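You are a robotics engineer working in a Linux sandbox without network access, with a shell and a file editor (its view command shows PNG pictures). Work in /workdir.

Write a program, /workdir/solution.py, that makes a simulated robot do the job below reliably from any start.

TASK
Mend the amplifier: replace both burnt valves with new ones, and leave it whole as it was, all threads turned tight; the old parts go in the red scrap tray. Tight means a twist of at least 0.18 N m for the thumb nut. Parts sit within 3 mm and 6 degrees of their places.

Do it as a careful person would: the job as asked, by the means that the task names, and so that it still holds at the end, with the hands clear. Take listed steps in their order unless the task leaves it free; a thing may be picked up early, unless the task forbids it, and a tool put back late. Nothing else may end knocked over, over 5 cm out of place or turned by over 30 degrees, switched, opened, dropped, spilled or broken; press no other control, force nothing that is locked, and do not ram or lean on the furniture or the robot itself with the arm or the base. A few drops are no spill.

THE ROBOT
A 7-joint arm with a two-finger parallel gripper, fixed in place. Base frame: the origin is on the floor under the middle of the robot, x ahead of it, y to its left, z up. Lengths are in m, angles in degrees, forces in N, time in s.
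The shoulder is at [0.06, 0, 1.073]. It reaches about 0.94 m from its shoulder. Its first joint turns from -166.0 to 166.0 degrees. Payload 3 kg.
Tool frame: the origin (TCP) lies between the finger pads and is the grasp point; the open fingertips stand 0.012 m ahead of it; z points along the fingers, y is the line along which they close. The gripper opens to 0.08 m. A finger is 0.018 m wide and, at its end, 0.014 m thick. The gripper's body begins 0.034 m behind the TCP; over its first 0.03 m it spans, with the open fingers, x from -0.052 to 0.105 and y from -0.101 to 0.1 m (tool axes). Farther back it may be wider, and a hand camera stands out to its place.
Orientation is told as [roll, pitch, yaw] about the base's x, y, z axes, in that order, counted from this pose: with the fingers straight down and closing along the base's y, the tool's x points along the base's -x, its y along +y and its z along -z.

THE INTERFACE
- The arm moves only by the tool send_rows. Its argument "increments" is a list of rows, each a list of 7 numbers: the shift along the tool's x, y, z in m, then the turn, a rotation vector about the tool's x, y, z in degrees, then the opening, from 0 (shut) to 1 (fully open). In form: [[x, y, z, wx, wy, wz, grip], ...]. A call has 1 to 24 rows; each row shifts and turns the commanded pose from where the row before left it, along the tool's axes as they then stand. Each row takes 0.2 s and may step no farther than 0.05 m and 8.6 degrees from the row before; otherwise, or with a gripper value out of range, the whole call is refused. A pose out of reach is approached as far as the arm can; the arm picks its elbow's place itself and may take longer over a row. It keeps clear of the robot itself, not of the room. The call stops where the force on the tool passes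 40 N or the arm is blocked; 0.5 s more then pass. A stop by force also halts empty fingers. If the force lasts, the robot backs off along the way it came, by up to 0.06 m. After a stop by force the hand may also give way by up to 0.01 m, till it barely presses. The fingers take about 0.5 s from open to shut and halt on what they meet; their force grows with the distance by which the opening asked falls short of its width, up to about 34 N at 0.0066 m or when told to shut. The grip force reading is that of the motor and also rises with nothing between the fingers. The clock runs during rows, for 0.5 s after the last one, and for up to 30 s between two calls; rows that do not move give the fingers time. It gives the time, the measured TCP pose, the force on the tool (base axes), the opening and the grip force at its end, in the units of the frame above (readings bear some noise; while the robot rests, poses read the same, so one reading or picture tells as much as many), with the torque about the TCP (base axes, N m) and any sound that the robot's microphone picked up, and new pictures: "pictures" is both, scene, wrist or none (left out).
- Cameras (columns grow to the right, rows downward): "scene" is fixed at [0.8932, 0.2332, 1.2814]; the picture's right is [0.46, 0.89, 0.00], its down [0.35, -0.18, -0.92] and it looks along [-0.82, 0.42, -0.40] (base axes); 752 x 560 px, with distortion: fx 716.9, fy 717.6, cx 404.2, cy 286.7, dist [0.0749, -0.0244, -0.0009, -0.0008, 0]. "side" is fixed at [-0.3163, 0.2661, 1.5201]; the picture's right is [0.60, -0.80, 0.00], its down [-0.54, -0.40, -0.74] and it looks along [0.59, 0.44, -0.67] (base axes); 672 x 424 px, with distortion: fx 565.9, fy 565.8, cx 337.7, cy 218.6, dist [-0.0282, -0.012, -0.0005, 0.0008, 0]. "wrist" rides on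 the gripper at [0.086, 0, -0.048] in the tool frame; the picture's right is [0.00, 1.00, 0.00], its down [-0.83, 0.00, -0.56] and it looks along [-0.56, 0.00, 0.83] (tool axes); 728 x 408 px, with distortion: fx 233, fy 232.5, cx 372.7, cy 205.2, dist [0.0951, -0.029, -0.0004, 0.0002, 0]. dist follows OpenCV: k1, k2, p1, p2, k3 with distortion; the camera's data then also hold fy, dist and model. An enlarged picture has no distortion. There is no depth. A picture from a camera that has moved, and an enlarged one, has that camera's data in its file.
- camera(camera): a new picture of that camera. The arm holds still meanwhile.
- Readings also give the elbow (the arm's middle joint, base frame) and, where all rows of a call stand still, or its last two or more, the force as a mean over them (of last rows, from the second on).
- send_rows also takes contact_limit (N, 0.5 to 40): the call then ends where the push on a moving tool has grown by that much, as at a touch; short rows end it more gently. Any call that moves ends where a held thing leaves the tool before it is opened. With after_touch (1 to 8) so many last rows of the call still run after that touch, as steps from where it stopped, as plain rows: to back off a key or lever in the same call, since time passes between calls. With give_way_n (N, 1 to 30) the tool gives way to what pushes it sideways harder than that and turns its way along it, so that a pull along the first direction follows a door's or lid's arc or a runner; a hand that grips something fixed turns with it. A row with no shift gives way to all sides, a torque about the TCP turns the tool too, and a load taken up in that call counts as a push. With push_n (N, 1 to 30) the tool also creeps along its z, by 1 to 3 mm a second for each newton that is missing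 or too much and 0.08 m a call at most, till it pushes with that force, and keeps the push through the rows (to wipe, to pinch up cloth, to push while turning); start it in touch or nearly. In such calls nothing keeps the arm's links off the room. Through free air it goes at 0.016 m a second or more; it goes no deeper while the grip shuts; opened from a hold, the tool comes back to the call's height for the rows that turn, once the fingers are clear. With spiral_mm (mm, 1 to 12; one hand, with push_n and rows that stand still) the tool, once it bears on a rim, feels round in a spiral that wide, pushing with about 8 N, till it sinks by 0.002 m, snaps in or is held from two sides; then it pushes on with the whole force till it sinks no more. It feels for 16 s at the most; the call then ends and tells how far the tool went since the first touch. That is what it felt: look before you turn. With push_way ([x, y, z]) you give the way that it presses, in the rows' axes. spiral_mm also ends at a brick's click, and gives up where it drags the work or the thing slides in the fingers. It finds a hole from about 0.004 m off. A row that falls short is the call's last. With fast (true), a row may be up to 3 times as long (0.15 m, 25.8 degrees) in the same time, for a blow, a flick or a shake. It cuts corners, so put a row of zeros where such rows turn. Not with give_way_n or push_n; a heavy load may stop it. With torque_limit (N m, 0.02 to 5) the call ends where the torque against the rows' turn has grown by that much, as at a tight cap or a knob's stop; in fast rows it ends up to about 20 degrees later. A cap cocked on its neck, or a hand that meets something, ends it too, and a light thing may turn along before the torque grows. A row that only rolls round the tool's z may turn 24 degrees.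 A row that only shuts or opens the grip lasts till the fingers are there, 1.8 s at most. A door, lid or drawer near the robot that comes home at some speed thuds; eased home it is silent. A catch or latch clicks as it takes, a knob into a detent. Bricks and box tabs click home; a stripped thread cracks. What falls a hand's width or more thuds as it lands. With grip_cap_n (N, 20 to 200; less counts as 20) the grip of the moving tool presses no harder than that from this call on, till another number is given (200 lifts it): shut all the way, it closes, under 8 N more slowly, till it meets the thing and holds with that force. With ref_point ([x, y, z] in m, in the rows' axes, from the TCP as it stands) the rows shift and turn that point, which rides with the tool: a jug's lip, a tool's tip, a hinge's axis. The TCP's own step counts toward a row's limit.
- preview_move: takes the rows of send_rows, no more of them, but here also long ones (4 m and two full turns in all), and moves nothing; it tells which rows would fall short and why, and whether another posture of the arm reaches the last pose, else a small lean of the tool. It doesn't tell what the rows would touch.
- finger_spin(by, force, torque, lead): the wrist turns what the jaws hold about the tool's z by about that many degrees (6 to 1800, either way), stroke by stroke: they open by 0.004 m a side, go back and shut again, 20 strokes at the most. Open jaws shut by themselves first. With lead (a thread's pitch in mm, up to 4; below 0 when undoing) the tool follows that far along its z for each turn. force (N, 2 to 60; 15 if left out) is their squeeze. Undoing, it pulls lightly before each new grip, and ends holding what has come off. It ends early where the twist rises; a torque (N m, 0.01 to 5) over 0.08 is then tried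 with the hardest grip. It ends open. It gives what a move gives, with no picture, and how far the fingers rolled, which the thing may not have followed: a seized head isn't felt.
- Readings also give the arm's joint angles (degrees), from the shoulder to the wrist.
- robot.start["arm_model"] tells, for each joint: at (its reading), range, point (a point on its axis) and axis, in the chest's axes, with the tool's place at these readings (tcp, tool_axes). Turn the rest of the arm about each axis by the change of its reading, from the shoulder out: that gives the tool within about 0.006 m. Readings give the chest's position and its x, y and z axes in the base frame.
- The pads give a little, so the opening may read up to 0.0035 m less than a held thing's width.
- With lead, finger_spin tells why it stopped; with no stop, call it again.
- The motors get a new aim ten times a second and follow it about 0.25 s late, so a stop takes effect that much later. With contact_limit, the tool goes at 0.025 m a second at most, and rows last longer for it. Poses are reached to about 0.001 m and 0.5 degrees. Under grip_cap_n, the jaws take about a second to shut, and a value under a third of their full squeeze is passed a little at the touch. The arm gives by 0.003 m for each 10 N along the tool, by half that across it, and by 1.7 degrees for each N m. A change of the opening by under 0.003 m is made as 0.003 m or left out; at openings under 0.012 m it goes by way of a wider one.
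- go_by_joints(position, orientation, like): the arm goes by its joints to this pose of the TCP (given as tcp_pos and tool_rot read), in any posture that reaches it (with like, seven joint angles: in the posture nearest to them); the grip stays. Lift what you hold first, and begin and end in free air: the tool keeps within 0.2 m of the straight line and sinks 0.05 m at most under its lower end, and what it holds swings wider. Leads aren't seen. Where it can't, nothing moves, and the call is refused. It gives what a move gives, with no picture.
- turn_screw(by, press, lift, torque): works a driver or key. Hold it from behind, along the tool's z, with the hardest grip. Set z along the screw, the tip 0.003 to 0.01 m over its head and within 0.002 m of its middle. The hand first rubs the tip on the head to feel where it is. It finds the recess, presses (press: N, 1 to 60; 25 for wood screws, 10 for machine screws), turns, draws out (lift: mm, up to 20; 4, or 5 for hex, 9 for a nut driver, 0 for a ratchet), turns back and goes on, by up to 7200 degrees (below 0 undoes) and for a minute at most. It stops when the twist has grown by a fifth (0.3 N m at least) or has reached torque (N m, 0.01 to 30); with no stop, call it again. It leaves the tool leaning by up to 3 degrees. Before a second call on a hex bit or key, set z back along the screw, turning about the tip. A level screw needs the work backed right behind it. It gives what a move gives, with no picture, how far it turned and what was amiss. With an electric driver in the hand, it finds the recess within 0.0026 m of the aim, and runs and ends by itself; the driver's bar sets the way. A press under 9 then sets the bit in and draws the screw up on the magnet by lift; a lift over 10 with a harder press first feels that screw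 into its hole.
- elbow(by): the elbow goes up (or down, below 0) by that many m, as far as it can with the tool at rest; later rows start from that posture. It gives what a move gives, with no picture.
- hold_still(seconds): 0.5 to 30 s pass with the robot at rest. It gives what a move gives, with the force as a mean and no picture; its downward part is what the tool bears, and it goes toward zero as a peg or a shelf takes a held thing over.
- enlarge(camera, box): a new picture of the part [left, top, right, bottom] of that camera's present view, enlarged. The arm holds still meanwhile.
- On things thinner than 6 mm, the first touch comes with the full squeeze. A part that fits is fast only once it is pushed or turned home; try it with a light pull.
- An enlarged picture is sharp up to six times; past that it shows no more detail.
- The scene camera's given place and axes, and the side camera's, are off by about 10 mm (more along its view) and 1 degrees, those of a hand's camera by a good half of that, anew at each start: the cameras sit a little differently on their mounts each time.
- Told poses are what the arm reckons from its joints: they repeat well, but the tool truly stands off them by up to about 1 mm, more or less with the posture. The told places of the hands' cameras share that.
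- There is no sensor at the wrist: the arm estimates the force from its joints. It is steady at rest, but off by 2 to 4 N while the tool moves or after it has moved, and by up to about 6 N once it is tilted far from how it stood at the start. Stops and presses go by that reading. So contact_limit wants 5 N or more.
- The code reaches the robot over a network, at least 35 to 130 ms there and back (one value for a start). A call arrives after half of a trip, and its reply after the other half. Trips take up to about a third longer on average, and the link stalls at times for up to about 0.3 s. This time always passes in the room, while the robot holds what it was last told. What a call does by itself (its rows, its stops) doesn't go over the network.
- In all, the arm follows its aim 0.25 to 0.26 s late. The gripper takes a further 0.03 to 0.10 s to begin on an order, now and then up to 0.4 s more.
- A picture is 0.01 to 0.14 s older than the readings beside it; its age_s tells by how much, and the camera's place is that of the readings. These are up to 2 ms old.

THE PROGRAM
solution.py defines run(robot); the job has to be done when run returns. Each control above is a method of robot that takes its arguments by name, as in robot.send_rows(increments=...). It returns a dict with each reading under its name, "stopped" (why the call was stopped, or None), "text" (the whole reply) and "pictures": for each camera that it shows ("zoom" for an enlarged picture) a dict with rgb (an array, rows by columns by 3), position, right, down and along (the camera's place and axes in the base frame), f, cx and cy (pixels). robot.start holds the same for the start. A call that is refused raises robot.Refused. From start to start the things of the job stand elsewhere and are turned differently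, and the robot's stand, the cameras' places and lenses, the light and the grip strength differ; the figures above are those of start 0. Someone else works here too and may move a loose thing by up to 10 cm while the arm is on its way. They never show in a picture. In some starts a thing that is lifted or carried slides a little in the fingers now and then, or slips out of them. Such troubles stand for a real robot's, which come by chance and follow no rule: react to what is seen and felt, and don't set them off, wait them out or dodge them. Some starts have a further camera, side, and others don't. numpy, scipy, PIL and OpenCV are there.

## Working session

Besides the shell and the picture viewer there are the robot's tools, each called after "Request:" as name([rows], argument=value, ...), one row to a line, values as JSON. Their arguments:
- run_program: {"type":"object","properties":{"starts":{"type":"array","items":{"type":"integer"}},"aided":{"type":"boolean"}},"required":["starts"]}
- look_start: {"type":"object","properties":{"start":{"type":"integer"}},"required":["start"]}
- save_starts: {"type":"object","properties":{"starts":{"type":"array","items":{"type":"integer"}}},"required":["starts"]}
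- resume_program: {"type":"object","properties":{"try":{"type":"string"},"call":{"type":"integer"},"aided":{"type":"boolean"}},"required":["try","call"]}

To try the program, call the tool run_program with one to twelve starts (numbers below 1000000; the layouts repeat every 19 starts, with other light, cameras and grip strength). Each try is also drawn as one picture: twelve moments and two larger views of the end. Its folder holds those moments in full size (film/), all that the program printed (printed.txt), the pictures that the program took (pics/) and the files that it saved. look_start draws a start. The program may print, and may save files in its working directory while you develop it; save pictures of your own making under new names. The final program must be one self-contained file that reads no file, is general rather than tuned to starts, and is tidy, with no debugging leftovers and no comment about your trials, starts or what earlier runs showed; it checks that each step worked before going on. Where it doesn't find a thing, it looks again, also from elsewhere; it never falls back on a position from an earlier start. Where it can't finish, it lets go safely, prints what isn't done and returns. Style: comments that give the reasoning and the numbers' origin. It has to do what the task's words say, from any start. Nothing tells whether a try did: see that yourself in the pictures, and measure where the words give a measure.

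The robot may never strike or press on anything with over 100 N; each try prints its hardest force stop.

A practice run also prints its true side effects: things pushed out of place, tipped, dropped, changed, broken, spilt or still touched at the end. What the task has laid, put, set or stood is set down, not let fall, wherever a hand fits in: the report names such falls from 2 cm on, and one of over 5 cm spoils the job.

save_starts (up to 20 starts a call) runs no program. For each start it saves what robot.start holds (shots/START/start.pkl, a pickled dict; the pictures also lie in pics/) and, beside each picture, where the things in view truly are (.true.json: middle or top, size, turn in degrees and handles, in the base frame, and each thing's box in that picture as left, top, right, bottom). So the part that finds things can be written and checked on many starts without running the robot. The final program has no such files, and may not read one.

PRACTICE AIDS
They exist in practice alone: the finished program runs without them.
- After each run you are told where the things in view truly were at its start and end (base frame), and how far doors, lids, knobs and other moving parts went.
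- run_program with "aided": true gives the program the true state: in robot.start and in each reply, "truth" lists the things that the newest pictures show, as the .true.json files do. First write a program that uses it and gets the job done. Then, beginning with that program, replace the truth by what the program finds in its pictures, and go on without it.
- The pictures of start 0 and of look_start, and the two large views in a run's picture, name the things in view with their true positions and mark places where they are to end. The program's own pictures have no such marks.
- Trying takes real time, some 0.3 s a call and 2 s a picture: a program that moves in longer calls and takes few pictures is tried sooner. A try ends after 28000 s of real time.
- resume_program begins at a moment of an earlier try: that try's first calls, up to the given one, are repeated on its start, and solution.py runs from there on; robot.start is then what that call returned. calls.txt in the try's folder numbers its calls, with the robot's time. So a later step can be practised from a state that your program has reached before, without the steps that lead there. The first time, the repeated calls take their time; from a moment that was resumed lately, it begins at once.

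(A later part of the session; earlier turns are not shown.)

```bash
cd /workdir/dev; ls -la; wc -l *.py; cat p10_geom.py p15_shapes.py
```

```text
total 96
drwxr-xr-x 2 agent agent  4096 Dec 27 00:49 .
drwxr-xr-x 7 agent agent  4096 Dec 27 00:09 ..
-rw-r--r-- 1 agent agent  2948 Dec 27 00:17 base0.py
-rw-r--r-- 1 agent agent  1680 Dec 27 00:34 dbg.py
-rw-r--r-- 1 agent agent   811 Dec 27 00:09 e1.py
-rw-r--r-- 1 agent agent   705 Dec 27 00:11 e2.py
-rw-r--r-- 1 agent agent   580 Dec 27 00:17 e3.py
-rw-r--r-- 1 agent agent  1459 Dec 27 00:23 e4.py
-rw-r--r-- 1 agent agent   778 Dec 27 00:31 e5.py
-rw-r--r-- 1 agent agent  1710 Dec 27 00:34 e6.py
-rw-r--r-- 1 agent agent  1259 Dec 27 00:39 e7.py
-rw-r--r-- 1 agent agent   545 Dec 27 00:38 logpics.py
-rw-r--r-- 1 agent agent  2100 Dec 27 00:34 p10_geom.py
-rw-r--r-- 1 agent agent  2654 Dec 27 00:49 p15_shapes.py
-rw-r--r-- 1 agent agent  6868 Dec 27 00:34 p20_arm.py
-rw-r--r-- 1 agent agent  2228 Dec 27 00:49 p25_hand.py
-rw-r--r-- 1 agent agent 11814 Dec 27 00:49 p30_vision.py
-rw-r--r-- 1 agent agent  6751 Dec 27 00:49 p40_things.py
-rw-r--r-- 1 agent agent   739 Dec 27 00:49 t1.py
-rw-r--r-- 1 agent agent  2123 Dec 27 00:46 util.py
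   51 base0.py
   28 dbg.py
   21 e1.py
   17 e2.py
   13 e3.py
   35 e4.py
   17 e5.py
   36 e6.py
   25 e7.py
   11 logpics.py
   78 p10_geom.py
   76 p15_shapes.py
  141 p20_arm.py
   41 p25_hand.py
  220 p30_vision.py
  150 p40_things.py
    9 t1.py
   38 util.py
 1007 total
import cv2
import numpy as np
from scipy import ndimage
from scipy.spatial.transform import Rotation

UP = np.array([0.0, 0.0, 1.0])
FINGERS_DOWN = np.diag([-1.0, 1.0, -1.0])      # the tool's axes at roll = pitch = yaw = 0


class GiveUp(Exception):
    """A step failed for good; the message says what was wrong."""


# ---------------------------------------------------------------------------------------------
# Geometry. Lengths are in m, angles in degrees. A pose is a pair (position, rotation matrix).
# ---------------------------------------------------------------------------------------------

def unit(v):
    v = np.asarray(v, float)
    return v / np.maximum(np.linalg.norm(v, axis=-1, keepdims=True), 1e-12)


def turn(axis, angle):
    return Rotation.from_rotvec(np.multiply.outer(angle, unit(axis)), degrees=True).as_matrix()


def rot_x(angle):
    return turn([1, 0, 0], angle)


def rot_y(angle):
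    return turn([0, 1, 0], angle)


def rot_z(angle):
    return turn(UP, angle)


def rotvec(R):
    return Rotation.from_matrix(R).as_rotvec(degrees=True)


def from_rotvec(w):
    return Rotation.from_rotvec(w, degrees=True).as_matrix()


def wrap(angle, centre=0.0):
    return (angle - centre + 180.0) % 360.0 - 180.0 + centre


def heading(v):
    return np.degrees(np.arctan2(v[..., 1], v[..., 0]))


def direction(yaw, pitch=0.0):
    yaw, pitch = np.radians(yaw), np.radians(pitch)
    return np.array([np.cos(yaw) * np.cos(pitch), np.sin(yaw) * np.cos(pitch), np.sin(pitch)])


def angle_between(a, b):
    return np.degrees(np.arccos(np.clip(np.sum(unit(a) * unit(b), -1), -1, 1)))


def swing(a, b):
    """The smallest rotation that takes the direction a to b."""
    return turn(np.cross(a, b), angle_between(a, b))


def down(yaw):
    """The tool pointing straight down; its camera sits on the side opposite to the yaw."""
    return rot_z(yaw) @ FINGERS_DOWN


def lean_and_twist(R):
    """Split a tool rotation into a lean from straight down (rotation vector) and a yaw."""
    lean = swing(-UP, R[:, 2])
    return rotvec(lean), heading(-(lean.T @ R)[:, 0])


def place(pose, points):
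    """Points given in a pose's own frame, in the frame that the pose is given in."""
    return pose[0] + np.asarray(points, float) @ pose[1].T


def local(pose, points):
    return (np.asarray(points, float) - pose[0]) @ pose[1]


def chain(a, b):
    return place(a, b[0]), a[1] @ b[1]


def inverse(pose):
    return -pose[0] @ pose[1], pose[1].T


def ring(radius, z, x=0.0, y=0.0, count=48):
    a = np.linspace(0, 2 * np.pi, count, endpoint=False)
    return np.stack([x + radius * np.cos(a), y + radius * np.sin(a), np.full(count, z)], 1)


def rounded_rectangle(half_x, half_y, radius, z):
    corner = ring(radius, z, count=24)
    return np.vstack([np.roll(corner, -6 * k, 0)[:7] + [sx * (half_x - radius), sy * (half_y - radius), 0]
                      for k, (sx, sy) in enumerate([(1, 1), (-1, 1), (-1, -1), (1, -1)])])


def subdivide(loop, spacing):
    """Evenly spaced points round a closed loop."""
    closed = np.vstack([loop, loop[:1]])
    along = np.concatenate([[0], np.cumsum(np.linalg.norm(np.diff(closed, axis=0), axis=1))])
    at = np.linspace(0, along[-1], max(8, int(along[-1] / spacing)), endpoint=False)
    return np.stack([np.interp(at, along, closed[:, k]) for k in range(3)], 1)


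def silhouette(points, eye):
    """The loop that bounds a convex body, given by points of its surface, as seen from eye."""
    seen = (points - eye) @ swing(UP, points.mean(0) - eye)
    flat = (seen[:, :2] / seen[:, 2:]).astype(np.float32)
    return points[cv2.convexHull(1000 * flat, returnPoints=False)[:, 0]]


# Solids are functions that give the signed distance of points (base frame) from them.

def overshoot(excess):
    return np.linalg.norm(np.maximum(excess, 0), axis=-1) + np.minimum(excess.max(-1), 0)


def box(pose, low, high):
    middle, half = np.add(high, low) / 2, np.subtract(high, low) / 2
    return lambda points: overshoot(np.abs(local(pose, points) - middle) - half)


def cylinder(pose, radius, low, high, x=0.0, y=0.0):
    def distance(points):
        p = local(pose, points) - [x, y, (low + high) / 2]
        return overshoot(np.stack([np.hypot(p[..., 0], p[..., 1]) - radius,
                                   np.abs(p[..., 2]) - (high - low) / 2], -1))
    return distance


def capsule(pose, radius, low, high):
    def distance(points):
        p = local(pose, points)
        return np.linalg.norm(p - np.clip(p, [0, 0, low], [0, 0, high]), axis=-1) - radius
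    return distance


def nearest(solids, points):
    distance = np.full(np.shape(points)[:-1], np.inf)
    for solid in solids:
        distance = np.minimum(distance, solid(points))
    return distance
```

```bash
cd /workdir/dev; cat p20_arm.py p25_hand.py
```

```text
# ---------------------------------------------------------------------------------------------
# The arm: kinematics from the robot's own model, and straight moves made of rows.
# ---------------------------------------------------------------------------------------------

class Kinematics:
    def __init__(self, start):
        model = start["arm_model"]
        chest, axes = np.array(start["chest position"]), np.array(start["chest axes"]).T
        self.at = np.array(model["at"], float)
        self.low, self.high = np.array(model["range"], float).T
        self.points = chest + np.array(model["point"]) @ axes.T
        self.axes = unit(np.array(model["axis"]) @ axes.T)
        self.tcp = chest + axes @ model["tcp"]
        self.tool = Rotation.from_matrix(axes @ np.array(model["tool_axes"]).T).as_matrix()
        self.shoulder = self.points[0]

    def forward(self, q):
        """Tool poses, and each joint's point and axis, for many sets of joint angles."""
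        R, t = np.tile(np.eye(3), (len(q), 1, 1)), np.zeros((len(q), 3))
        points, axes = [], []
        for j in range(7):
            points.append(R @ self.points[j] + t)
            axes.append(R @ self.axes[j])
            R = R @ turn(self.axes[j], q[:, j] - self.at[j])
            t = points[-1] - R @ self.points[j]
        return R @ self.tcp + t, R @ self.tool, np.stack(points, 1), np.stack(axes, 1)

    def azimuth(self, p):
        return heading(p - self.shoulder)

    def natural(self, p, R):
        """The elbow-up posture to start a search from. Joint 7 undoes the yaw against the reach."""
        azimuth = self.azimuth(p - 0.2 * R[:, 2])
        middle = (self.low[6] + self.high[6]) / 2
        twist = wrap(azimuth - lean_and_twist(R)[1], middle)
        return np.array([azimuth, 25.0, 0.0, 100.0, 0.0, 55.0, twist])

    def solve(self, p, R):
        """Joint angles for many poses, and which of the poses are reached with some reserve."""
        p, R = np.reshape(p, (-1, 3)), np.reshape(R, (-1, 3, 3))
        rest = np.array([self.natural(*pose) for pose in zip(p, R)])
        low, high = self.low + 8.0, self.high - 8.0
        low[3] = ELBOW_STRAIGHTEST
        q = np.clip(rest, low, high)
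        for step in range(40):
            tcp, tool, points, axes = self.forward(q)
            error = np.hstack([p - tcp, 0.2 * np.radians(rotvec(R @ tool.transpose(0, 2, 1)))])
            J = np.concatenate([np.cross(axes, tcp[:, None] - points), 0.2 * axes], 2)
            JT = J.transpose(0, 2, 1)
            inverse = J @ np.linalg.inv(JT @ J + 1e-4 * np.eye(6))
            # Early on, the spare freedom is used to keep the elbow up (joint 3 near zero).
            wish = np.radians(rest - q) * [0, 0, 0.3 * (step < 20), 0, 0, 0, 0]
            move = wish + np.einsum("nij,nj->ni", inverse,
                                    error - np.einsum("nij,nj->ni", JT, wish))
            move *= np.minimum(1.0, 0.35 / np.abs(move).max(1, keepdims=True).clip(1e-9))
            q = np.clip(q + np.degrees(move), low, high)
        return q, np.linalg.norm(error, axis=1) < 0.001


ELBOW_STRAIGHTEST = 38.0    # the arm is stretched out at 27 degrees; this leaves it about 3 mm
FULL_OPENING = 0.08


class Arm:
    def __init__(self, robot):
        self.robot = robot
        self.kin = Kinematics(robot.start)
        self.asked_opening = min(robot.start["opening"], FULL_OPENING)
        self.note(robot.start)

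    def note(self, reply):
        self.reply = reply
        self.p = np.array(reply["tcp_pos"], float)
        self.R = Rotation.from_euler("xyz", reply["tool_rot"], degrees=True).as_matrix() @ FINGERS_DOWN
        self.q = np.array(reply["joint angles"], float)
        self.force = np.array(reply["wrist_force"], float)
        self.opening = reply["opening"]
        return reply

    def send(self, steps, **options):
        """Send rows of six numbers, with the present grip. Returns why they stopped, if they did."""
        rows = [[*map(float, step), self.asked_opening / FULL_OPENING] for step in steps]
        for first in range(0, len(rows), 24):
            reply = self.note(self.robot.send_rows(increments=rows[first:first + 24], **options))
            if reply["stopped"]:
                return reply["stopped"]
            if "out of reach" in reply["text"]:
                return "out of reach"
        return None

    def set_opening(self, opening, **options):
        self.asked_opening = float(np.clip(opening, 0.0, FULL_OPENING))
        return self.send([np.zeros(6)], **options)

    def twist_now(self):
        """The tool's yaw, unwrapped the way that joint 7 is wound."""
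        return wrap(lean_and_twist(self.R)[1], self.kin.azimuth(self.p) - self.q[6])

    def path(self, poses, step=0.035, angle=7.5, start=None):
        """Close poses along straight legs. The wrist turns the way that avoids its end stop."""
        p0, R0 = start or (self.p, self.R)
        lean0, twist0 = lean_and_twist(R0)
        twist0 = self.twist_now() if start is None else wrap(twist0, self.twist_middle(p0))
        out = []
        for p1, R1 in poses:
            lean1, twist1 = lean_and_twist(R1)
            near = abs(wrap(twist1 - twist0)) < 5.0
            twist1 = wrap(twist1, twist0 if near else self.twist_middle(p1))
            sweep = np.linalg.norm(lean1 - lean0) + abs(twist1 - twist0)
            count = int(max(1, np.ceil(np.linalg.norm(p1 - p0) / step), np.ceil(sweep / angle)))
            for s in np.arange(1, count + 1) / count:
                lean, twist = lean0 + s * (lean1 - lean0), twist0 + s * (twist1 - twist0)
                out.append((p0 + s * (p1 - p0), from_rotvec(lean) @ down(twist)))
            p0, lean0, twist0 = p1, lean1, twist1
        return out

    def twist_middle(self, p):
        return self.kin.azimuth(p) - (self.kin.low[6] + self.kin.high[6]) / 2

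    def steps(self, path):
        poses = [(self.p, self.R)] + path
        return [np.concatenate([R0.T @ (p1 - p0), rotvec(R0.T @ R1)])
                for (p0, R0), (p1, R1) in zip(poses, poses[1:])]

    def move(self, p, R=None, step=0.035, **options):
        goal = (np.asarray(p, float), self.R if R is None else R)
        return self.send(self.steps(self.path([goal], step)), **options)

    def settle(self, p, R):
        """Trim away the millimetre or so that joint friction leaves after a move."""
        for _ in range(3):
            if np.linalg.norm(p - self.p) < 0.0004 and np.linalg.norm(rotvec(self.R.T @ R)) < 0.3:
                break
            self.move(p, R)

    def shift(self, by, step=0.002, **options):
        """Shift the commanded pose (base axes). Unlike move, this keeps up a push or a pull."""
        count = int(max(1, np.ceil(np.linalg.norm(by) / step - 1e-6)))
        return self.send([np.concatenate([self.R.T @ by / count, np.zeros(3)])] * count, **options)


# ---------------------------------------------------------------------------------------------
# The hand's shape in the tool frame: the data sheet's figures, the rest measured in side views.
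# ---------------------------------------------------------------------------------------------

FINGERTIP = 0.012                       # ahead of the TCP
PAD_HALF_WIDTH, PAD_THICKNESS = 0.009, 0.0145
WRIST_CAMERA = np.array([0.086, 0.0, -0.048])


def skin(sections, spacing):
    """Points on a body given by its rectangular sections (z, x low, x high, y low, y high)."""
    sections = np.array(sections, float)
    levels = np.concatenate([np.linspace(a, b, int(np.ceil(np.abs(b - a)[0] / spacing)) + 1)
                             for a, b in zip(sections, sections[1:])])
    points = []
    for k, (z, x0, x1, y0, y1) in enumerate(levels):
        xs, ys = (np.linspace(a, b, int(np.ceil((b - a) / spacing)) + 1) for a, b in ((x0, x1), (y0, y1)))
        points += [(x, y, z) for x in xs for y in ys if k == 0 or x in (x0, x1) or y in (y0, y1)]
    return np.unique(np.round(points, 5), axis=0)


FINGER = np.vstack([
    skin([(FINGERTIP, -0.009, 0.009, 0, PAD_THICKNESS), (-0.006, -0.009, 0.009, 0, 0.015)], 0.005),
    skin([(-0.006, -0.009, 0.009, 0, 0.015), (-0.024, -0.0105, 0.0105, 0.007, 0.0265),
          (-0.034, -0.0105, 0.0105, 0.012, 0.0265)], 0.011)])
HAND_BODY = np.vstack([
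    skin([(-0.034, -0.019, 0.019, -0.101, 0.101), (-0.045, -0.023, 0.023, -0.104, 0.104)], 0.012),
    skin([(-0.045, -0.023, 0.023, -0.104, 0.104), (-0.125, -0.030, 0.030, -0.104, 0.104)], 0.027),
    skin([(-0.045, -0.053, -0.029, -0.018, 0.018), (-0.086, -0.053, -0.029, -0.018, 0.018)], 0.012),
    skin([(-0.047, 0.084, 0.097, -0.016, 0.016), (-0.072, 0.072, 0.114, -0.016, 0.016),     # camera
          (-0.088, 0.045, 0.100, -0.016, 0.016), (-0.102, 0.02, 0.05, -0.008, 0.008)], 0.012),
    *[ring(0.048, z, count=16) for z in (-0.100, -0.125, -0.150, -0.175)],                  # flange
    *[ring(0.028, z, 0.0, y, 8) for z in (-0.120, -0.150) for y in (-0.072, 0.072)]])       # its lugs
LINK_RADIUS = 0.062


def finger_points(opening):
    one = FINGER + [0, opening / 2, 0]
    return np.stack([one, one * [1, -1, 1]])
```

```bash
cd /workdir/dev; cat p30_vision.py p40_things.py
```

```text
# ---------------------------------------------------------------------------------------------
# Seeing: colour classes and templates find a thing, its edges in several views then measure it.
# ---------------------------------------------------------------------------------------------

class View:
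    """A picture. mount is the camera's error (shift and turn in its own axes), shared by reference."""

    def __init__(self, picture, mount=None, blockers=()):
        self.picture = picture
        self.rgb = picture["rgb"].astype(np.float32)
        axes = np.stack([picture["right"], picture["down"], picture["along"]], 1)
        self.told = np.array(picture["position"], float), Rotation.from_matrix(axes).as_matrix()
        self.mount = np.zeros(6) if mount is None else mount
        self.f = np.array([picture["f"], picture.get("fy", picture["f"])])
        self.centre = np.array([picture["cx"], picture["cy"]])
        self.dist = picture.get("dist")
        self.blockers = blockers        # convex bodies in front of the scene, such as the fingers
        self.mask()

    def mask(self):
        self.open = np.ones(self.rgb.shape[:2], np.uint8)
        for body in self.blockers:
            hull = cv2.convexHull(self.project(body).astype(np.int32))
            cv2.fillConvexPoly(self.open, hull, 0)
            cv2.polylines(self.open, [hull], True, 0, int(0.07 * self.f[0]))    # 4 mm at the fingers

    def pose(self, extra=0.0):
        error = self.mount + extra
        return chain(self.told, (error[:3], from_rotvec(error[3:])))

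    def project(self, points, extra=0.0):
        p = local(self.pose(extra), points)
        xy = np.clip(p[..., :2] / np.maximum(p[..., 2:], 1e-3), -4, 4)
        if self.dist is not None:
            k1, k2, p1, p2, k3 = self.dist
            x, y = xy[..., 0], xy[..., 1]
            r2 = np.minimum(x * x + y * y, 3.3)         # the lens model holds only inside the picture
            xy = xy * (1 + k1 * r2 + k2 * r2 ** 2 + k3 * r2 ** 3)[..., None] + np.stack(
                [2 * p1 * x * y + p2 * (r2 + 2 * x * x), p1 * (r2 + 2 * y * y) + 2 * p2 * x * y], -1)
        return self.centre + self.f * xy

    def hit(self, pixel, z):
        """Where a pixel's ray meets the level z."""
        xy = (np.asarray(pixel, float) - self.centre) / self.f
        if self.dist is not None:
            xy = cv2.undistortPoints(xy.reshape(1, 1, 2), np.eye(3), np.array(self.dist))[0, 0]
        eye, axes = self.pose()
        ray = axes @ [*xy, 1.0]
        return eye + ray * (z - eye[2]) / min(ray[2], -1e-3)

    def read(self, pixels, image=None):
        """Colours at a 2-d array of pixels, and whether the scene is in view there."""
        u, v = pixels.astype(np.float32).transpose(2, 0, 1)
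        image = self.rgb if image is None else image
        return (cv2.remap(image, u, v, cv2.INTER_LINEAR, borderMode=cv2.BORDER_REPLICATE),
                cv2.remap(self.open, u, v, cv2.INTER_NEAREST) > 0)

    def read_plane(self, points):
        """Like read, for a grid of points; smoothed to the grid's spacing to take out the grain."""
        pixels = self.project(points)
        spacing = np.median(np.linalg.norm(np.diff(pixels, axis=1), axis=-1))
        return self.read(pixels, cv2.GaussianBlur(self.rgb, (0, 0), max(0.5, 0.4 * spacing)))

    def sees(self, points, solids):
        """Whether the line of sight to each point misses the solids."""
        toward = unit(self.pose()[0] - points)
        steps = np.concatenate([np.arange(0.003, 0.04, 0.003), np.arange(0.04, 0.16, 0.008)])
        return nearest(solids, points[:, None] + steps[:, None] * toward[:, None]).min(1) > -0.0005


def plane(pose, x_range, y_range, z, cell):
    """A level grid of points in a pose's frame; rows run along its y, columns along its x."""
    x, y = np.meshgrid(np.arange(*x_range, cell), np.arange(*y_range, cell))
    return place(pose, np.stack([x, y, np.full_like(x, z)], -1))


def ramp(value, zero, one):
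    return np.clip((value - zero) / (one - zero), 0, 1).astype(np.float32)


class Colours:
    """Soft colour classes. They rest on ratios of the channels, which the light hardly changes.

    Typical (log red/green, log green/blue): grey (0, 0), bench wood (0.21, 0.32), the bar
    (0.35, 0.2), brass (0.19, 0.64), the tray (0.76, 0.07); a camera's cast shifts them by 0.06.
    """

    def __init__(self, rgb, seen=True):
        logs = np.log(rgb + 8.0)
        rg, gb = logs[..., 0] - logs[..., 1], logs[..., 1] - logs[..., 2]
        warmth, hue, self.light = rg + gb, rg - gb, logs.mean(-1)
        woody = seen & (warmth > 0.25) & (warmth < 0.8) & (hue > -0.28) & (hue < 0.0)
        wood_warmth, wood_hue, self.wood_light = (
            np.median(v[woody]) if woody.sum() > 50 else default
            for v, default in ((warmth, 0.53), (hue, -0.11), (self.light, np.median(self.light))))
        hue, warmth = hue - wood_hue, warmth / wood_warmth
        self.red = ramp(hue, 0.35, 0.55) * ramp(gb, 0.4, 0.3) * seen
        self.brown = ramp(hue, 0.08, 0.18) * ramp(hue, 0.6, 0.45) * ramp(warmth, 0.3, 0.5) * ramp(warmth, 2.1, 1.7) * seen
        self.brass = ramp(hue, -0.12, -0.24) * ramp(warmth, 0.7, 1.0) * seen
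        self.wood = ramp(warmth, 0.45, 0.7) * ramp(np.abs(hue), 0.26, 0.16) * ramp(warmth, 2.0, 1.7) * seen
        self.grey = ramp(np.abs(warmth), 0.75, 0.45) * seen
        self.dark = ramp(self.light - self.wood_light, -0.35, -0.8) * seen
        self.pale = self.grey * ramp(self.light - self.wood_light, -0.2, 0.1)


def search(points, cell, radius, score, yaws, count=1, apart=0.02):
    """The best places of a pattern on a grid, as (score, point, yaw against the grid's x).

    score(mean) rates all places at once; mean(image, shape) averages an image over the part of
    the pattern for which shape(x, y) is true.
    """
    n = int(radius / cell)
    x, y = np.meshgrid(np.arange(-n, n + 1) * cell, np.arange(-n, n + 1) * cell)
    best, best_yaw = np.full(points.shape[:2], -np.inf), np.zeros(points.shape[:2])
    for yaw in yaws:
        c, s = direction(yaw)[:2]

        def mean(image, shape):
            kernel = shape(c * x + s * y, c * y - s * x).astype(np.float32)
            return cv2.filter2D(np.float32(image), -1, kernel / kernel.sum(), borderType=cv2.BORDER_CONSTANT)

        rated = score(mean)
        best_yaw[rated > best] = yaw
        best = np.maximum(best, rated)
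    found = []
    for _ in range(count):
        at = np.unravel_index(np.argmax(best), best.shape)
        found.append((best[at], points[at], best_yaw[at]))
        best[np.linalg.norm(points - points[at], axis=-1) < apart] = -np.inf
    return found


def within(x0, x1, y0, y1):
    return lambda x, y: (x >= x0) & (x <= x1) & (y >= y0) & (y <= y1)


def around(r0, r1, x0=0.0):
    return lambda x, y: (np.hypot(x - x0, y) >= r0) & (np.hypot(x - x0, y) <= r1)


# How the inside of an outline differs from its surroundings (None: in any way).
DARKER, BRIGHTER = -unit([1, 1, 1]), unit([1, 1, 1])
REDDER, YELLOWER, GREYER = unit([0.3, -1, -0.7]), unit([0.7, 1, -0.3]), unit([-1, -0.5, 0.3])


def find_edges(view, pose, outlines, reach, solids, extra):
    """Look across a thing's outlines for the picture's edges, up to reach to either side.

    Returns the outlines' points (thing's frame), their normals and edges (pixels), and weights.
    """
    eye = view.pose(extra)[0]
    scale = view.f[0] / local(view.pose(extra), pose[0])[2]
    half = max(3.0, reach * scale)
    offsets = np.linspace(-half, half, 2 * int(min(half * 2, 20)) + 1)
    image = cv2.GaussianBlur(view.rgb, (0, 0), max(0.8, half / 12))
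    columns = []
    for loop, contrast, *keep in outlines(local(pose, eye)):
        points = subdivide(loop, max(0.0012, 4 / scale))
        pixels = view.project(place(pose, points), extra)
        tangent = unit(np.roll(pixels, -1, 0) - np.roll(pixels, 1, 0))
        normal = tangent[:, ::-1] * [1, -1] * np.sign(cv2.contourArea(np.float32(pixels), True))
        use = np.sum(tangent * np.roll(tangent, 1, 0), 1) > 0.9         # corners have no normal
        use &= keep[0](points) if keep else True
        colours, seen = view.read(pixels[:, None] + offsets[:, None] * normal[:, None], image)
        use &= seen.all(1) & view.sees(place(pose, points), solids)
        inward = -np.gradient(colours, offsets, axis=1)
        strength = np.linalg.norm(inward, axis=2) if contrast is None else inward @ contrast
        peak = np.where((strength[:, 1:-1] >= strength[:, :-2]) & (strength[:, 1:-1] > strength[:, 2:]),
                        strength[:, 1:-1] * np.exp(-0.7 * (offsets[1:-1] / half) ** 2), 0)
        at = peak.argmax(1) + 1
        a, b, c = (strength[np.arange(len(at)), at + k] for k in (-1, 0, 1))
        fraction = np.clip(0.5 * (a - c) / np.minimum(a - 2 * b + c, -1e-6), -1, 1)
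        edge = pixels + (offsets[at] + fraction * (offsets[1] - offsets[0]))[:, None] * normal
        # An edge counts fully from a step of about a fifth of the local brightness on.
        step = peak.max(1) * max(0.8, half / 12, 1.2) * 2.5 / (colours.mean((1, 2)) + 20)
        columns.append((points[use], normal[use], edge[use], ramp(step[use], 0.03, 0.2)))
    return [np.concatenate(column) for column in zip(*columns)]


def fit(views, outlines, pose, spread, reaches, solids=(), calibrate=False):
    """Move a thing's pose till its outlines lie on the edges in all views.

    spread says how far the pose may be off (shift along and turn about the base's axes). Each
    view may shift by 0.3 mm and 0.05 degrees of its own, for the arm's posture errors; with
    calibrate, the hand camera's mount error (6 mm, 0.6 degrees by the data sheet) is solved too.
    Returns the pose and the share of the outlines that found their edge.
    """
    mount = [0.006] * 3 + [0.6] * 3 if calibrate else [1e-7] * 6
    sigma = np.concatenate([spread, mount] + [[0.0003] * 3 + [0.05] * 3] * len(views))
    x, first, share = np.zeros(len(sigma)), pose, 0.0
    for reach in reaches:
        own = [slice(12 + 6 * k, 18 + 6 * k) for k in range(len(views))]
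        edges = [find_edges(view, pose, outlines, reach, solids, x[6:12] + x[part])
                 for view, part in zip(views, own)]
        for tolerance in np.geomspace(reach, reach / 5, 5):
            normal_matrix, gradient = np.eye(len(x)), x / sigma
            good, total = 0.0, 0
            for view, part, (points, normal, edge, weight) in zip(views, own, edges):
                camera, world = view.pose(x[6:12] + x[part]), place(pose, points)
                seen = local(camera, world)
                miss = np.sum((view.project(world, x[6:12] + x[part]) - edge) * normal, 1) * seen[:, 2] / view.f[0]
                slope = np.column_stack([normal, -np.sum(normal * seen[:, :2], 1) / seen[:, 2]])
                pull = slope @ camera[1].T
                J = np.zeros((len(points), len(x)))
                J[:, :6] = np.hstack([pull, np.radians(np.cross(world - pose[0], pull))])
                J[:, 6:12] = J[:, part] = np.hstack([-slope, np.radians(np.cross(slope, seen))])
                J *= sigma
                # Neighbouring points share their errors, so each counts as a loose measurement.
                w = weight / (1 + (miss / tolerance) ** 2) ** 2 / max(0.0005, 2 * tolerance) ** 2
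                normal_matrix += J.T @ (w[:, None] * J)
                gradient += J.T @ (w * miss)
                good += np.sum(np.sqrt(weight) * (np.abs(miss) < np.maximum(0.0005, seen[:, 2] / view.f[0])))
                total += len(points)
            x -= sigma * np.linalg.solve(normal_matrix, gradient)
            pose, share = (first[0] + x[:3], from_rotvec(x[3:6]) @ first[1]), good / max(total, 30)
    if calibrate:
        views[0].mount += x[6:12]
    return pose, share


# ---------------------------------------------------------------------------------------------
# The things of the job, each in a frame of its own. Sizes were measured in enlarged pictures.
# ---------------------------------------------------------------------------------------------

BENCH_GUESS = 0.74      # the usual height of a workbench; the pictures then measure it
ORIGIN = np.zeros(3), np.eye(3)

# Amplifier: origin on the bench under the stud, x along the bar, y away from the front panel.
DECK, SOCKET_TOP, POST_TOP, STUD_TOP = 0.050, 0.056, 0.130, 0.150
SOCKET_X = (-0.038, 0.038)
DECK_FRONT, DECK_BACK, DECK_HALF = -0.040, 0.120, 0.150
ARROW_TIP, ARROW_BASE, ARROW_HALF = -0.019, -0.028, 0.005
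# Bar and nut: origin in the middle of the underside.
BAR_HALF, BAR_THICKNESS, BAR_HOLE = (0.056, 0.016), 0.008, 0.010
NUT_RADIUS, NUT_HEIGHT, NUT_NECK, NUT_FACE = 0.013, 0.015, 0.005, 0.012
# Valve: origin in the underside of its base, z toward the dome, x toward the white mark.
BASE_RADIUS, BASE_HEIGHT, GLASS_RADIUS, VALVE_TOP = 0.016, 0.020, 0.0143, 0.072
PINS_RADIUS, PINS_LENGTH, SPIGOT_LENGTH = 0.010, 0.011, 0.014
DOME_CENTRE = VALVE_TOP - GLASS_RADIUS
# Holder and tray: origin in the middle of the underside, x along the long side.
HOLDER_HALF, HOLDER_HEIGHT, HOLDER_HOLE, HOLE_X = (0.065, 0.028), 0.024, 0.011, (-0.034, 0.034)
TRAY_HALF, TRAY_HEIGHT, TRAY_FLOOR, TRAY_WALL = (0.085, 0.0625), 0.032, 0.004, 0.004
# Instruction card: origin at the right end of its foot, leaning back along y.
CARD_WIDTH, CARD_LENGTH, CARD_LEAN = 0.42, 0.30, 20.0


def lifted(pose, z, x=0.0):
    return place(pose, [x, 0.0, z]), pose[1]


def amp_solids(pose):
    return [box(pose, [-DECK_HALF, DECK_FRONT, 0], [DECK_HALF, DECK_BACK, DECK]),
            box(pose, [-0.125, -0.056, 0.010], [0.045, DECK_FRONT, 0.040]),         # knobs
            box(pose, [-0.135, 0.055, DECK], [-0.065, 0.115, 0.112]),               # transformers
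            box(pose, [0.058, 0.052, DECK], [0.138, 0.120, 0.122]),
            box(pose, [-0.042, 0.072, DECK], [0.042, 0.106, 0.112]),                # the two cans
            cylinder(pose, 0.0052, DECK, POST_TOP), cylinder(pose, 0.0025, DECK, STUD_TOP),
            *[cylinder(pose, BASE_RADIUS, DECK, SOCKET_TOP, x) for x in SOCKET_X]]


def bar_solids(pose):
    return [box(pose, [-BAR_HALF[0], -BAR_HALF[1], 0], [*BAR_HALF, BAR_THICKNESS])]


def nut_solids(pose):
    return [cylinder(pose, NUT_RADIUS, NUT_NECK, NUT_HEIGHT), cylinder(pose, 0.008, 0, NUT_NECK)]


def valve_solids(pose):
    return [cylinder(pose, BASE_RADIUS, 0, BASE_HEIGHT), capsule(pose, GLASS_RADIUS, BASE_HEIGHT, DOME_CENTRE),
            cylinder(pose, PINS_RADIUS, -SPIGOT_LENGTH, 0)]


def holder_solids(pose):
    return [box(pose, [-HOLDER_HALF[0], -HOLDER_HALF[1], 0], [*HOLDER_HALF, HOLDER_HEIGHT])]


def tray_solids(pose):
    x, y = TRAY_HALF
    outside = box(pose, [-x, -y, 0], [x, y, TRAY_HEIGHT])
    inside = box(pose, [TRAY_WALL - x, TRAY_WALL - y, TRAY_FLOOR], [x - TRAY_WALL, y - TRAY_WALL, 1.0])
    return [lambda points: np.maximum(outside(points), -inside(points))]


def card_face(pose):
    return pose[0], pose[1] @ rot_x(-CARD_LEAN)


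def card_solids(pose):
    return [box(card_face(pose), [-CARD_WIDTH, 0, -0.01], [0, 0.15, CARD_LENGTH])]


def prism(loop, height):
    return np.vstack([loop, loop + height * UP])


def deck_outlines(eye):
    arrows = [(np.array([[x, ARROW_TIP, DECK], [x - ARROW_HALF, ARROW_BASE, DECK],
                         [x + ARROW_HALF, ARROW_BASE, DECK]]), REDDER) for x in SOCKET_X]
    deck = rounded_rectangle(DECK_HALF, (DECK_BACK - DECK_FRONT) / 2, 0.001, DECK) + [0, (DECK_BACK + DECK_FRONT) / 2, 0]
    return arrows + [(deck, None, lambda p: p[:, 1] < 0.04)]


def bar_outlines(eye):
    body = prism(rounded_rectangle(*BAR_HALF, 0.006, 0.0), BAR_THICKNESS)

    def near_rim(x):        # the far rim has the hole's own brown wall beside it, and no contrast
        return lambda p: np.sum((p - [x, 0, 0])[:, :2] * unit(eye - [x, 0, 0])[:2], 1) > -0.001

    return [(silhouette(body, eye), None)] + [(ring(BAR_HOLE, BAR_THICKNESS, x), None, near_rim(x)) for x in SOCKET_X]


def nut_outlines(eye):
    return [(ring(NUT_FACE, NUT_HEIGHT), YELLOWER), (ring(0.003, NUT_HEIGHT), -YELLOWER)]


def whole_amp_outlines(eye):
    """The amplifier with its bar and nut on."""
    outlines = deck_outlines(eye)
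    for part, z in ((bar_outlines, POST_TOP), (nut_outlines, POST_TOP + BAR_THICKNESS)):
        for loop, contrast, *keep in part(eye - z * UP):
            outlines.append((loop + z * UP, contrast, *keep))
    return outlines


def assembled_solids(pose):
    valves = [valve_solids(lifted(pose, SOCKET_TOP, x)) for x in SOCKET_X]
    return (amp_solids(pose) + valves[0] + valves[1] + bar_solids(lifted(pose, POST_TOP))
            + nut_solids(lifted(pose, POST_TOP + BAR_THICKNESS)))


def spot_tray(view):
    """Rough place of the largest red patch that is as large as the tray, or None."""
    red = cv2.morphologyEx(np.uint8(Colours(cv2.blur(view.rgb, (3, 3)), view.open > 0).red > 0.5),
                           cv2.MORPH_OPEN, np.ones((3, 3), np.uint8))
    count, _, stats, centres = cv2.connectedComponentsWithStats(red)
    for k in sorted(range(1, count), key=lambda k: -stats[k, cv2.CC_STAT_AREA]):
        point = view.hit(centres[k], BENCH_GUESS + TRAY_HEIGHT / 2)
        area = stats[k, cv2.CC_STAT_AREA] * (local(view.pose(), point)[2] / view.f[0]) ** 2
        if 0.002 < area < 0.05 and np.hypot(*point[:2]) < 1.1:
            return point
    return None


def spot_bar(view, points, cell, with_nut):
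    colours = Colours(*view.read_plane(points))

    def body(x, y):
        return (within(-0.053, 0.053, -0.014, 0.014)(x, y) & (np.hypot(np.abs(x) - SOCKET_X[1], y) > 0.011)
                & (np.hypot(x, y) > 0.016))

    def score(mean):
        rim = mean(colours.brown, lambda x, y: within(-0.07, 0.07, -0.031, 0.031)(x, y) & ~within(-0.062, 0.062, -0.023, 0.023)(x, y))
        shape = mean(colours.brown, body) - rim
        return np.minimum(shape, 2 * mean(colours.brass, around(0, 0.011))) if with_nut else shape

    return search(points, cell, 0.08, score, range(0, 180, 6))[0]


def spot_amp(view, near, shoulder):
    """Rough pose of the amplifier, from its bar with the nut on; its front faces the robot."""
    top = POST_TOP + BAR_THICKNESS
    points = plane((near * [1, 1, 0] + BENCH_GUESS * UP, np.eye(3)), (-0.55, 0.55), (-0.55, 0.55), top, 0.002)
    score, point, yaw = spot_bar(view, points, 0.002, True)
    if score < 0.3:
        return None
    return point - top * UP, rot_z(wrap(yaw, heading(point - shoulder) - 90) if abs(
        wrap(yaw - heading(point - shoulder) + 90)) < 90 else yaw + 180)
```

```bash
cd /workdir/dev; cat dbg.py util.py logpics.py t1.py; cat ../mont.py
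```

```text
import pickle
LOG=[]
def say(*a):
    with open('log.txt','a') as f: print(*a,file=f)
def show(a,tag=''):
    r=a.reply
    extra=[l[:150] for l in r['text'].split('\n') if l.split(':')[0] not in ('time','tcp_pos','tool_rot','wrist_force','torque','opening','grasp_force','joint angles','elbow','chest position','chest axes','joints allow a turn about the tool\'s z of','mean force','stops so far','stopped')]
    say(tag,'t',r['time'],r['tcp_pos'],r['tool_rot'],'F',r['wrist_force'],'T',r['torque'],'open',r['opening'],r['grasp_force'],'q',np.round(a.q).astype(int).tolist(),extra)
def rec(a,r,key,tag):
    p=r['pictures'][key]; LOG.append(dict(tag=tag,pic=p,p=a.p.copy(),R=a.R.copy(),truth=r.get('truth'))); pickle.dump(LOG,open('log.pkl','wb')); return r
def pic(a,cam='wrist',tag=''): return rec(a,a.robot.camera(camera=cam),cam,tag)
def zoom_at(a,P,k=4,tag=''):
    c=a.R.T@(np.array(P)-a.p)-np.array([0.086,0,-0.048])
    z=c@[-0.5626,0,0.8267]; u=372.7+233*c[1]/z; v=205.2+233*(c@[-0.8267,0,-0.5626])/z
    w,h=364/k,204/k
    u=np.clip(u,w,728-w);v=np.clip(v,h,408-h)
    return rec(a,a.robot.enlarge(camera='wrist',box=[int(b) for b in [u-w,v-h,u+w,v+h]]),'zoom',tag)
def zoom_fixed(a,cam,P,half,tag=''):
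    sc=CAMS[cam]
    d=P-sc['position']; z=d@sc['along']; u=sc['cx']+sc['f']*(d@sc['right'])/z; v=sc['cy']+sc['f']*(d@sc['down'])/z
    h=half/z*sc['f']
    return rec(a,a.robot.enlarge(camera=cam,box=[int(b) for b in [max(0,u-h*1.34),max(0,v-h),u+h*1.34,v+h]]),'zoom',tag)
def truth(r,name): return [t for t in r['truth'] if t['name']==name]
def tell(r,*names):
    for n in names:
        for t in truth(r,n): say('   ',n,t['centre'],t['yaw'],t['tilt'])
CAMS={}
import numpy as np, cv2, pickle, glob, json
from scipy.spatial.transform import Rotation as Rot
def Rz(a): return Rot.from_euler('z',a,degrees=True).as_matrix()
def project(pic,P):
    P=np.asarray(P,float); d=P-pic['position']
    z=d@pic['along']; x=d@pic['right']/z; y=d@pic['down']/z
    if 'dist' in pic:
        k1,k2,p1,p2,k3=pic['dist']; r2=np.minimum(x*x+y*y,3.5)
        g=1+k1*r2+k2*r2**2+k3*r2**3
        x,y=x*g+2*p1*x*y+p2*(r2+2*x*x), y*g+p1*(r2+2*y*y)+2*p2*x*y
    return np.stack([pic['cx']+pic['f']*x,pic['cy']+pic.get('fy',pic['f'])*y],-1)
def rect(pic,O,A,xr,yr,z,res):
    xs=np.arange(xr[0],xr[1],res); ys=np.arange(yr[1],yr[0],-res)
    X,Y=np.meshgrid(xs,ys); P=O+np.stack([X,Y,0*X+z],-1)@A.T
    uv=project(pic,P).astype(np.float32)
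    return cv2.remap(pic['rgb'],uv[...,0],uv[...,1],cv2.INTER_CUBIC)
def surv(i): return pickle.load(open(glob.glob(f'/workdir/runs/00[45]_start{i}/log.pkl')[0],'rb'))
def things(log):
    out={}
    for l in log:
        for t in l['truth'] or []:
            out.setdefault(t['name'],[])
            if not any(u.get('centre')==t.get('centre') for u in out[t['name']]): out[t['name']].append({k:v for k,v in t.items() if k!='box'})
    return out
def save(fn,rgb): cv2.imwrite(fn,rgb[...,::-1])
def tile(ims,cols):
    h=max(i.shape[0] for i in ims); w=max(i.shape[1] for i in ims)
    M=np.zeros((h*((len(ims)+cols-1)//cols),w*cols,3),np.uint8)
    for k,im in enumerate(ims): M[(k//cols)*h:(k//cols)*h+im.shape[0],(k%cols)*w:(k%cols)*w+im.shape[1]]=im
    return M
def grid(im,xr,yr,res,st,col=(0,255,255)):
    im=im.copy(); ov=im.copy()
    for x in np.arange(np.ceil(xr[0]/st)*st,xr[1],st):
        u=int(round((x-xr[0])/res)); cv2.line(ov,(u,0),(u,4000),col,1); cv2.putText(im,str(int(round(x*1000))),(u+2,12),0,0.4,(0,0,255),1)
    for y in np.arange(np.ceil(yr[0]/st)*st,yr[1],st):
        v=int(round((yr[1]-y)/res)); cv2.line(ov,(0,v),(4000,v),col,1); cv2.putText(im,str(int(round(y*1000))),(2,v-2),0,0.4,(0,0,255),1)
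    return cv2.addWeighted(im,0.7,ov,0.3,0)
def load(run): return pickle.load(open(glob.glob(f'/workdir/runs/{run}*/log.pkl')[0],'rb'))
import sys
from util import *
log=pickle.load(open(glob.glob(f'/workdir/runs/{sys.argv[1]}*/log.pkl')[0],'rb'))
idx=eval(sys.argv[2]) if len(sys.argv)>2 else range(len(log))
W=int(sys.argv[3]) if len(sys.argv)>3 else 728
ims=[]
for i in idx:
    im=log[i]['pic']['rgb']; s=min(W/im.shape[1],W*0.5605/im.shape[0])
    im=cv2.resize(im,None,fx=s,fy=s,interpolation=cv2.INTER_AREA).copy(); cv2.putText(im,f"{i} {log[i].get('tag','')}",(4,18),0,0.6,(255,255,0),2); ims.append(im)
save('/workdir/pics/a.png',tile(ims,max(1,1500//W)))
print(len(log))
exec(''.join(open(f).read() for f in ['p10_geom.py','p15_shapes.py','p20_arm.py','p25_hand.py','p30_vision.py','p40_things.py']))
import util, pickle, time
print(len(FINGER),len(HAND_BODY))
for i in range(19):
    s=pickle.load(open(f'../shots/{i}/start.pkl','rb')); log=util.surv(i); T=util.things(log)
    tr=np.array(T['red scrap tray'][0]['top']); nut=np.array(T['thumb nut'][0]['centre']); yaw=T['retainer bar'][0]['yaw']
    e=[spot_tray(View(s['pictures'][c])) for c in ('scene','side')]
    t=time.time(); v=View(log[0]['pic']); a=spot_amp(v,tr,np.array([0.06,0,1]))
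    print(i,[None if x is None else np.round((x-tr)[:2]*1000) for x in e],np.round((a[0]-nut)[:2]*1000),round(wrap(heading(a[1][:,0])-yaw)),round(time.time()-t,2))
import sys
from PIL import Image
def mont(files,out,cols=3,W=None):
    ims=[Image.open(f).convert('RGB') for f in files]
    if W:
        ims=[im.resize((W,int(im.height*W/im.width)),Image.LANCZOS) for im in ims]
    w=max(i.width for i in ims); h=max(i.height for i in ims)
    rows=(len(ims)+cols-1)//cols
    M=Image.new('RGB',(w*cols,h*rows))
    for k,im in enumerate(ims): M.paste(im,((k%cols)*w,(k//cols)*h))
    M.save(out)
if __name__=='__main__':
    mont(sys.argv[4:],sys.argv[1],int(sys.argv[2]),int(sys.argv[3]) or None)
```

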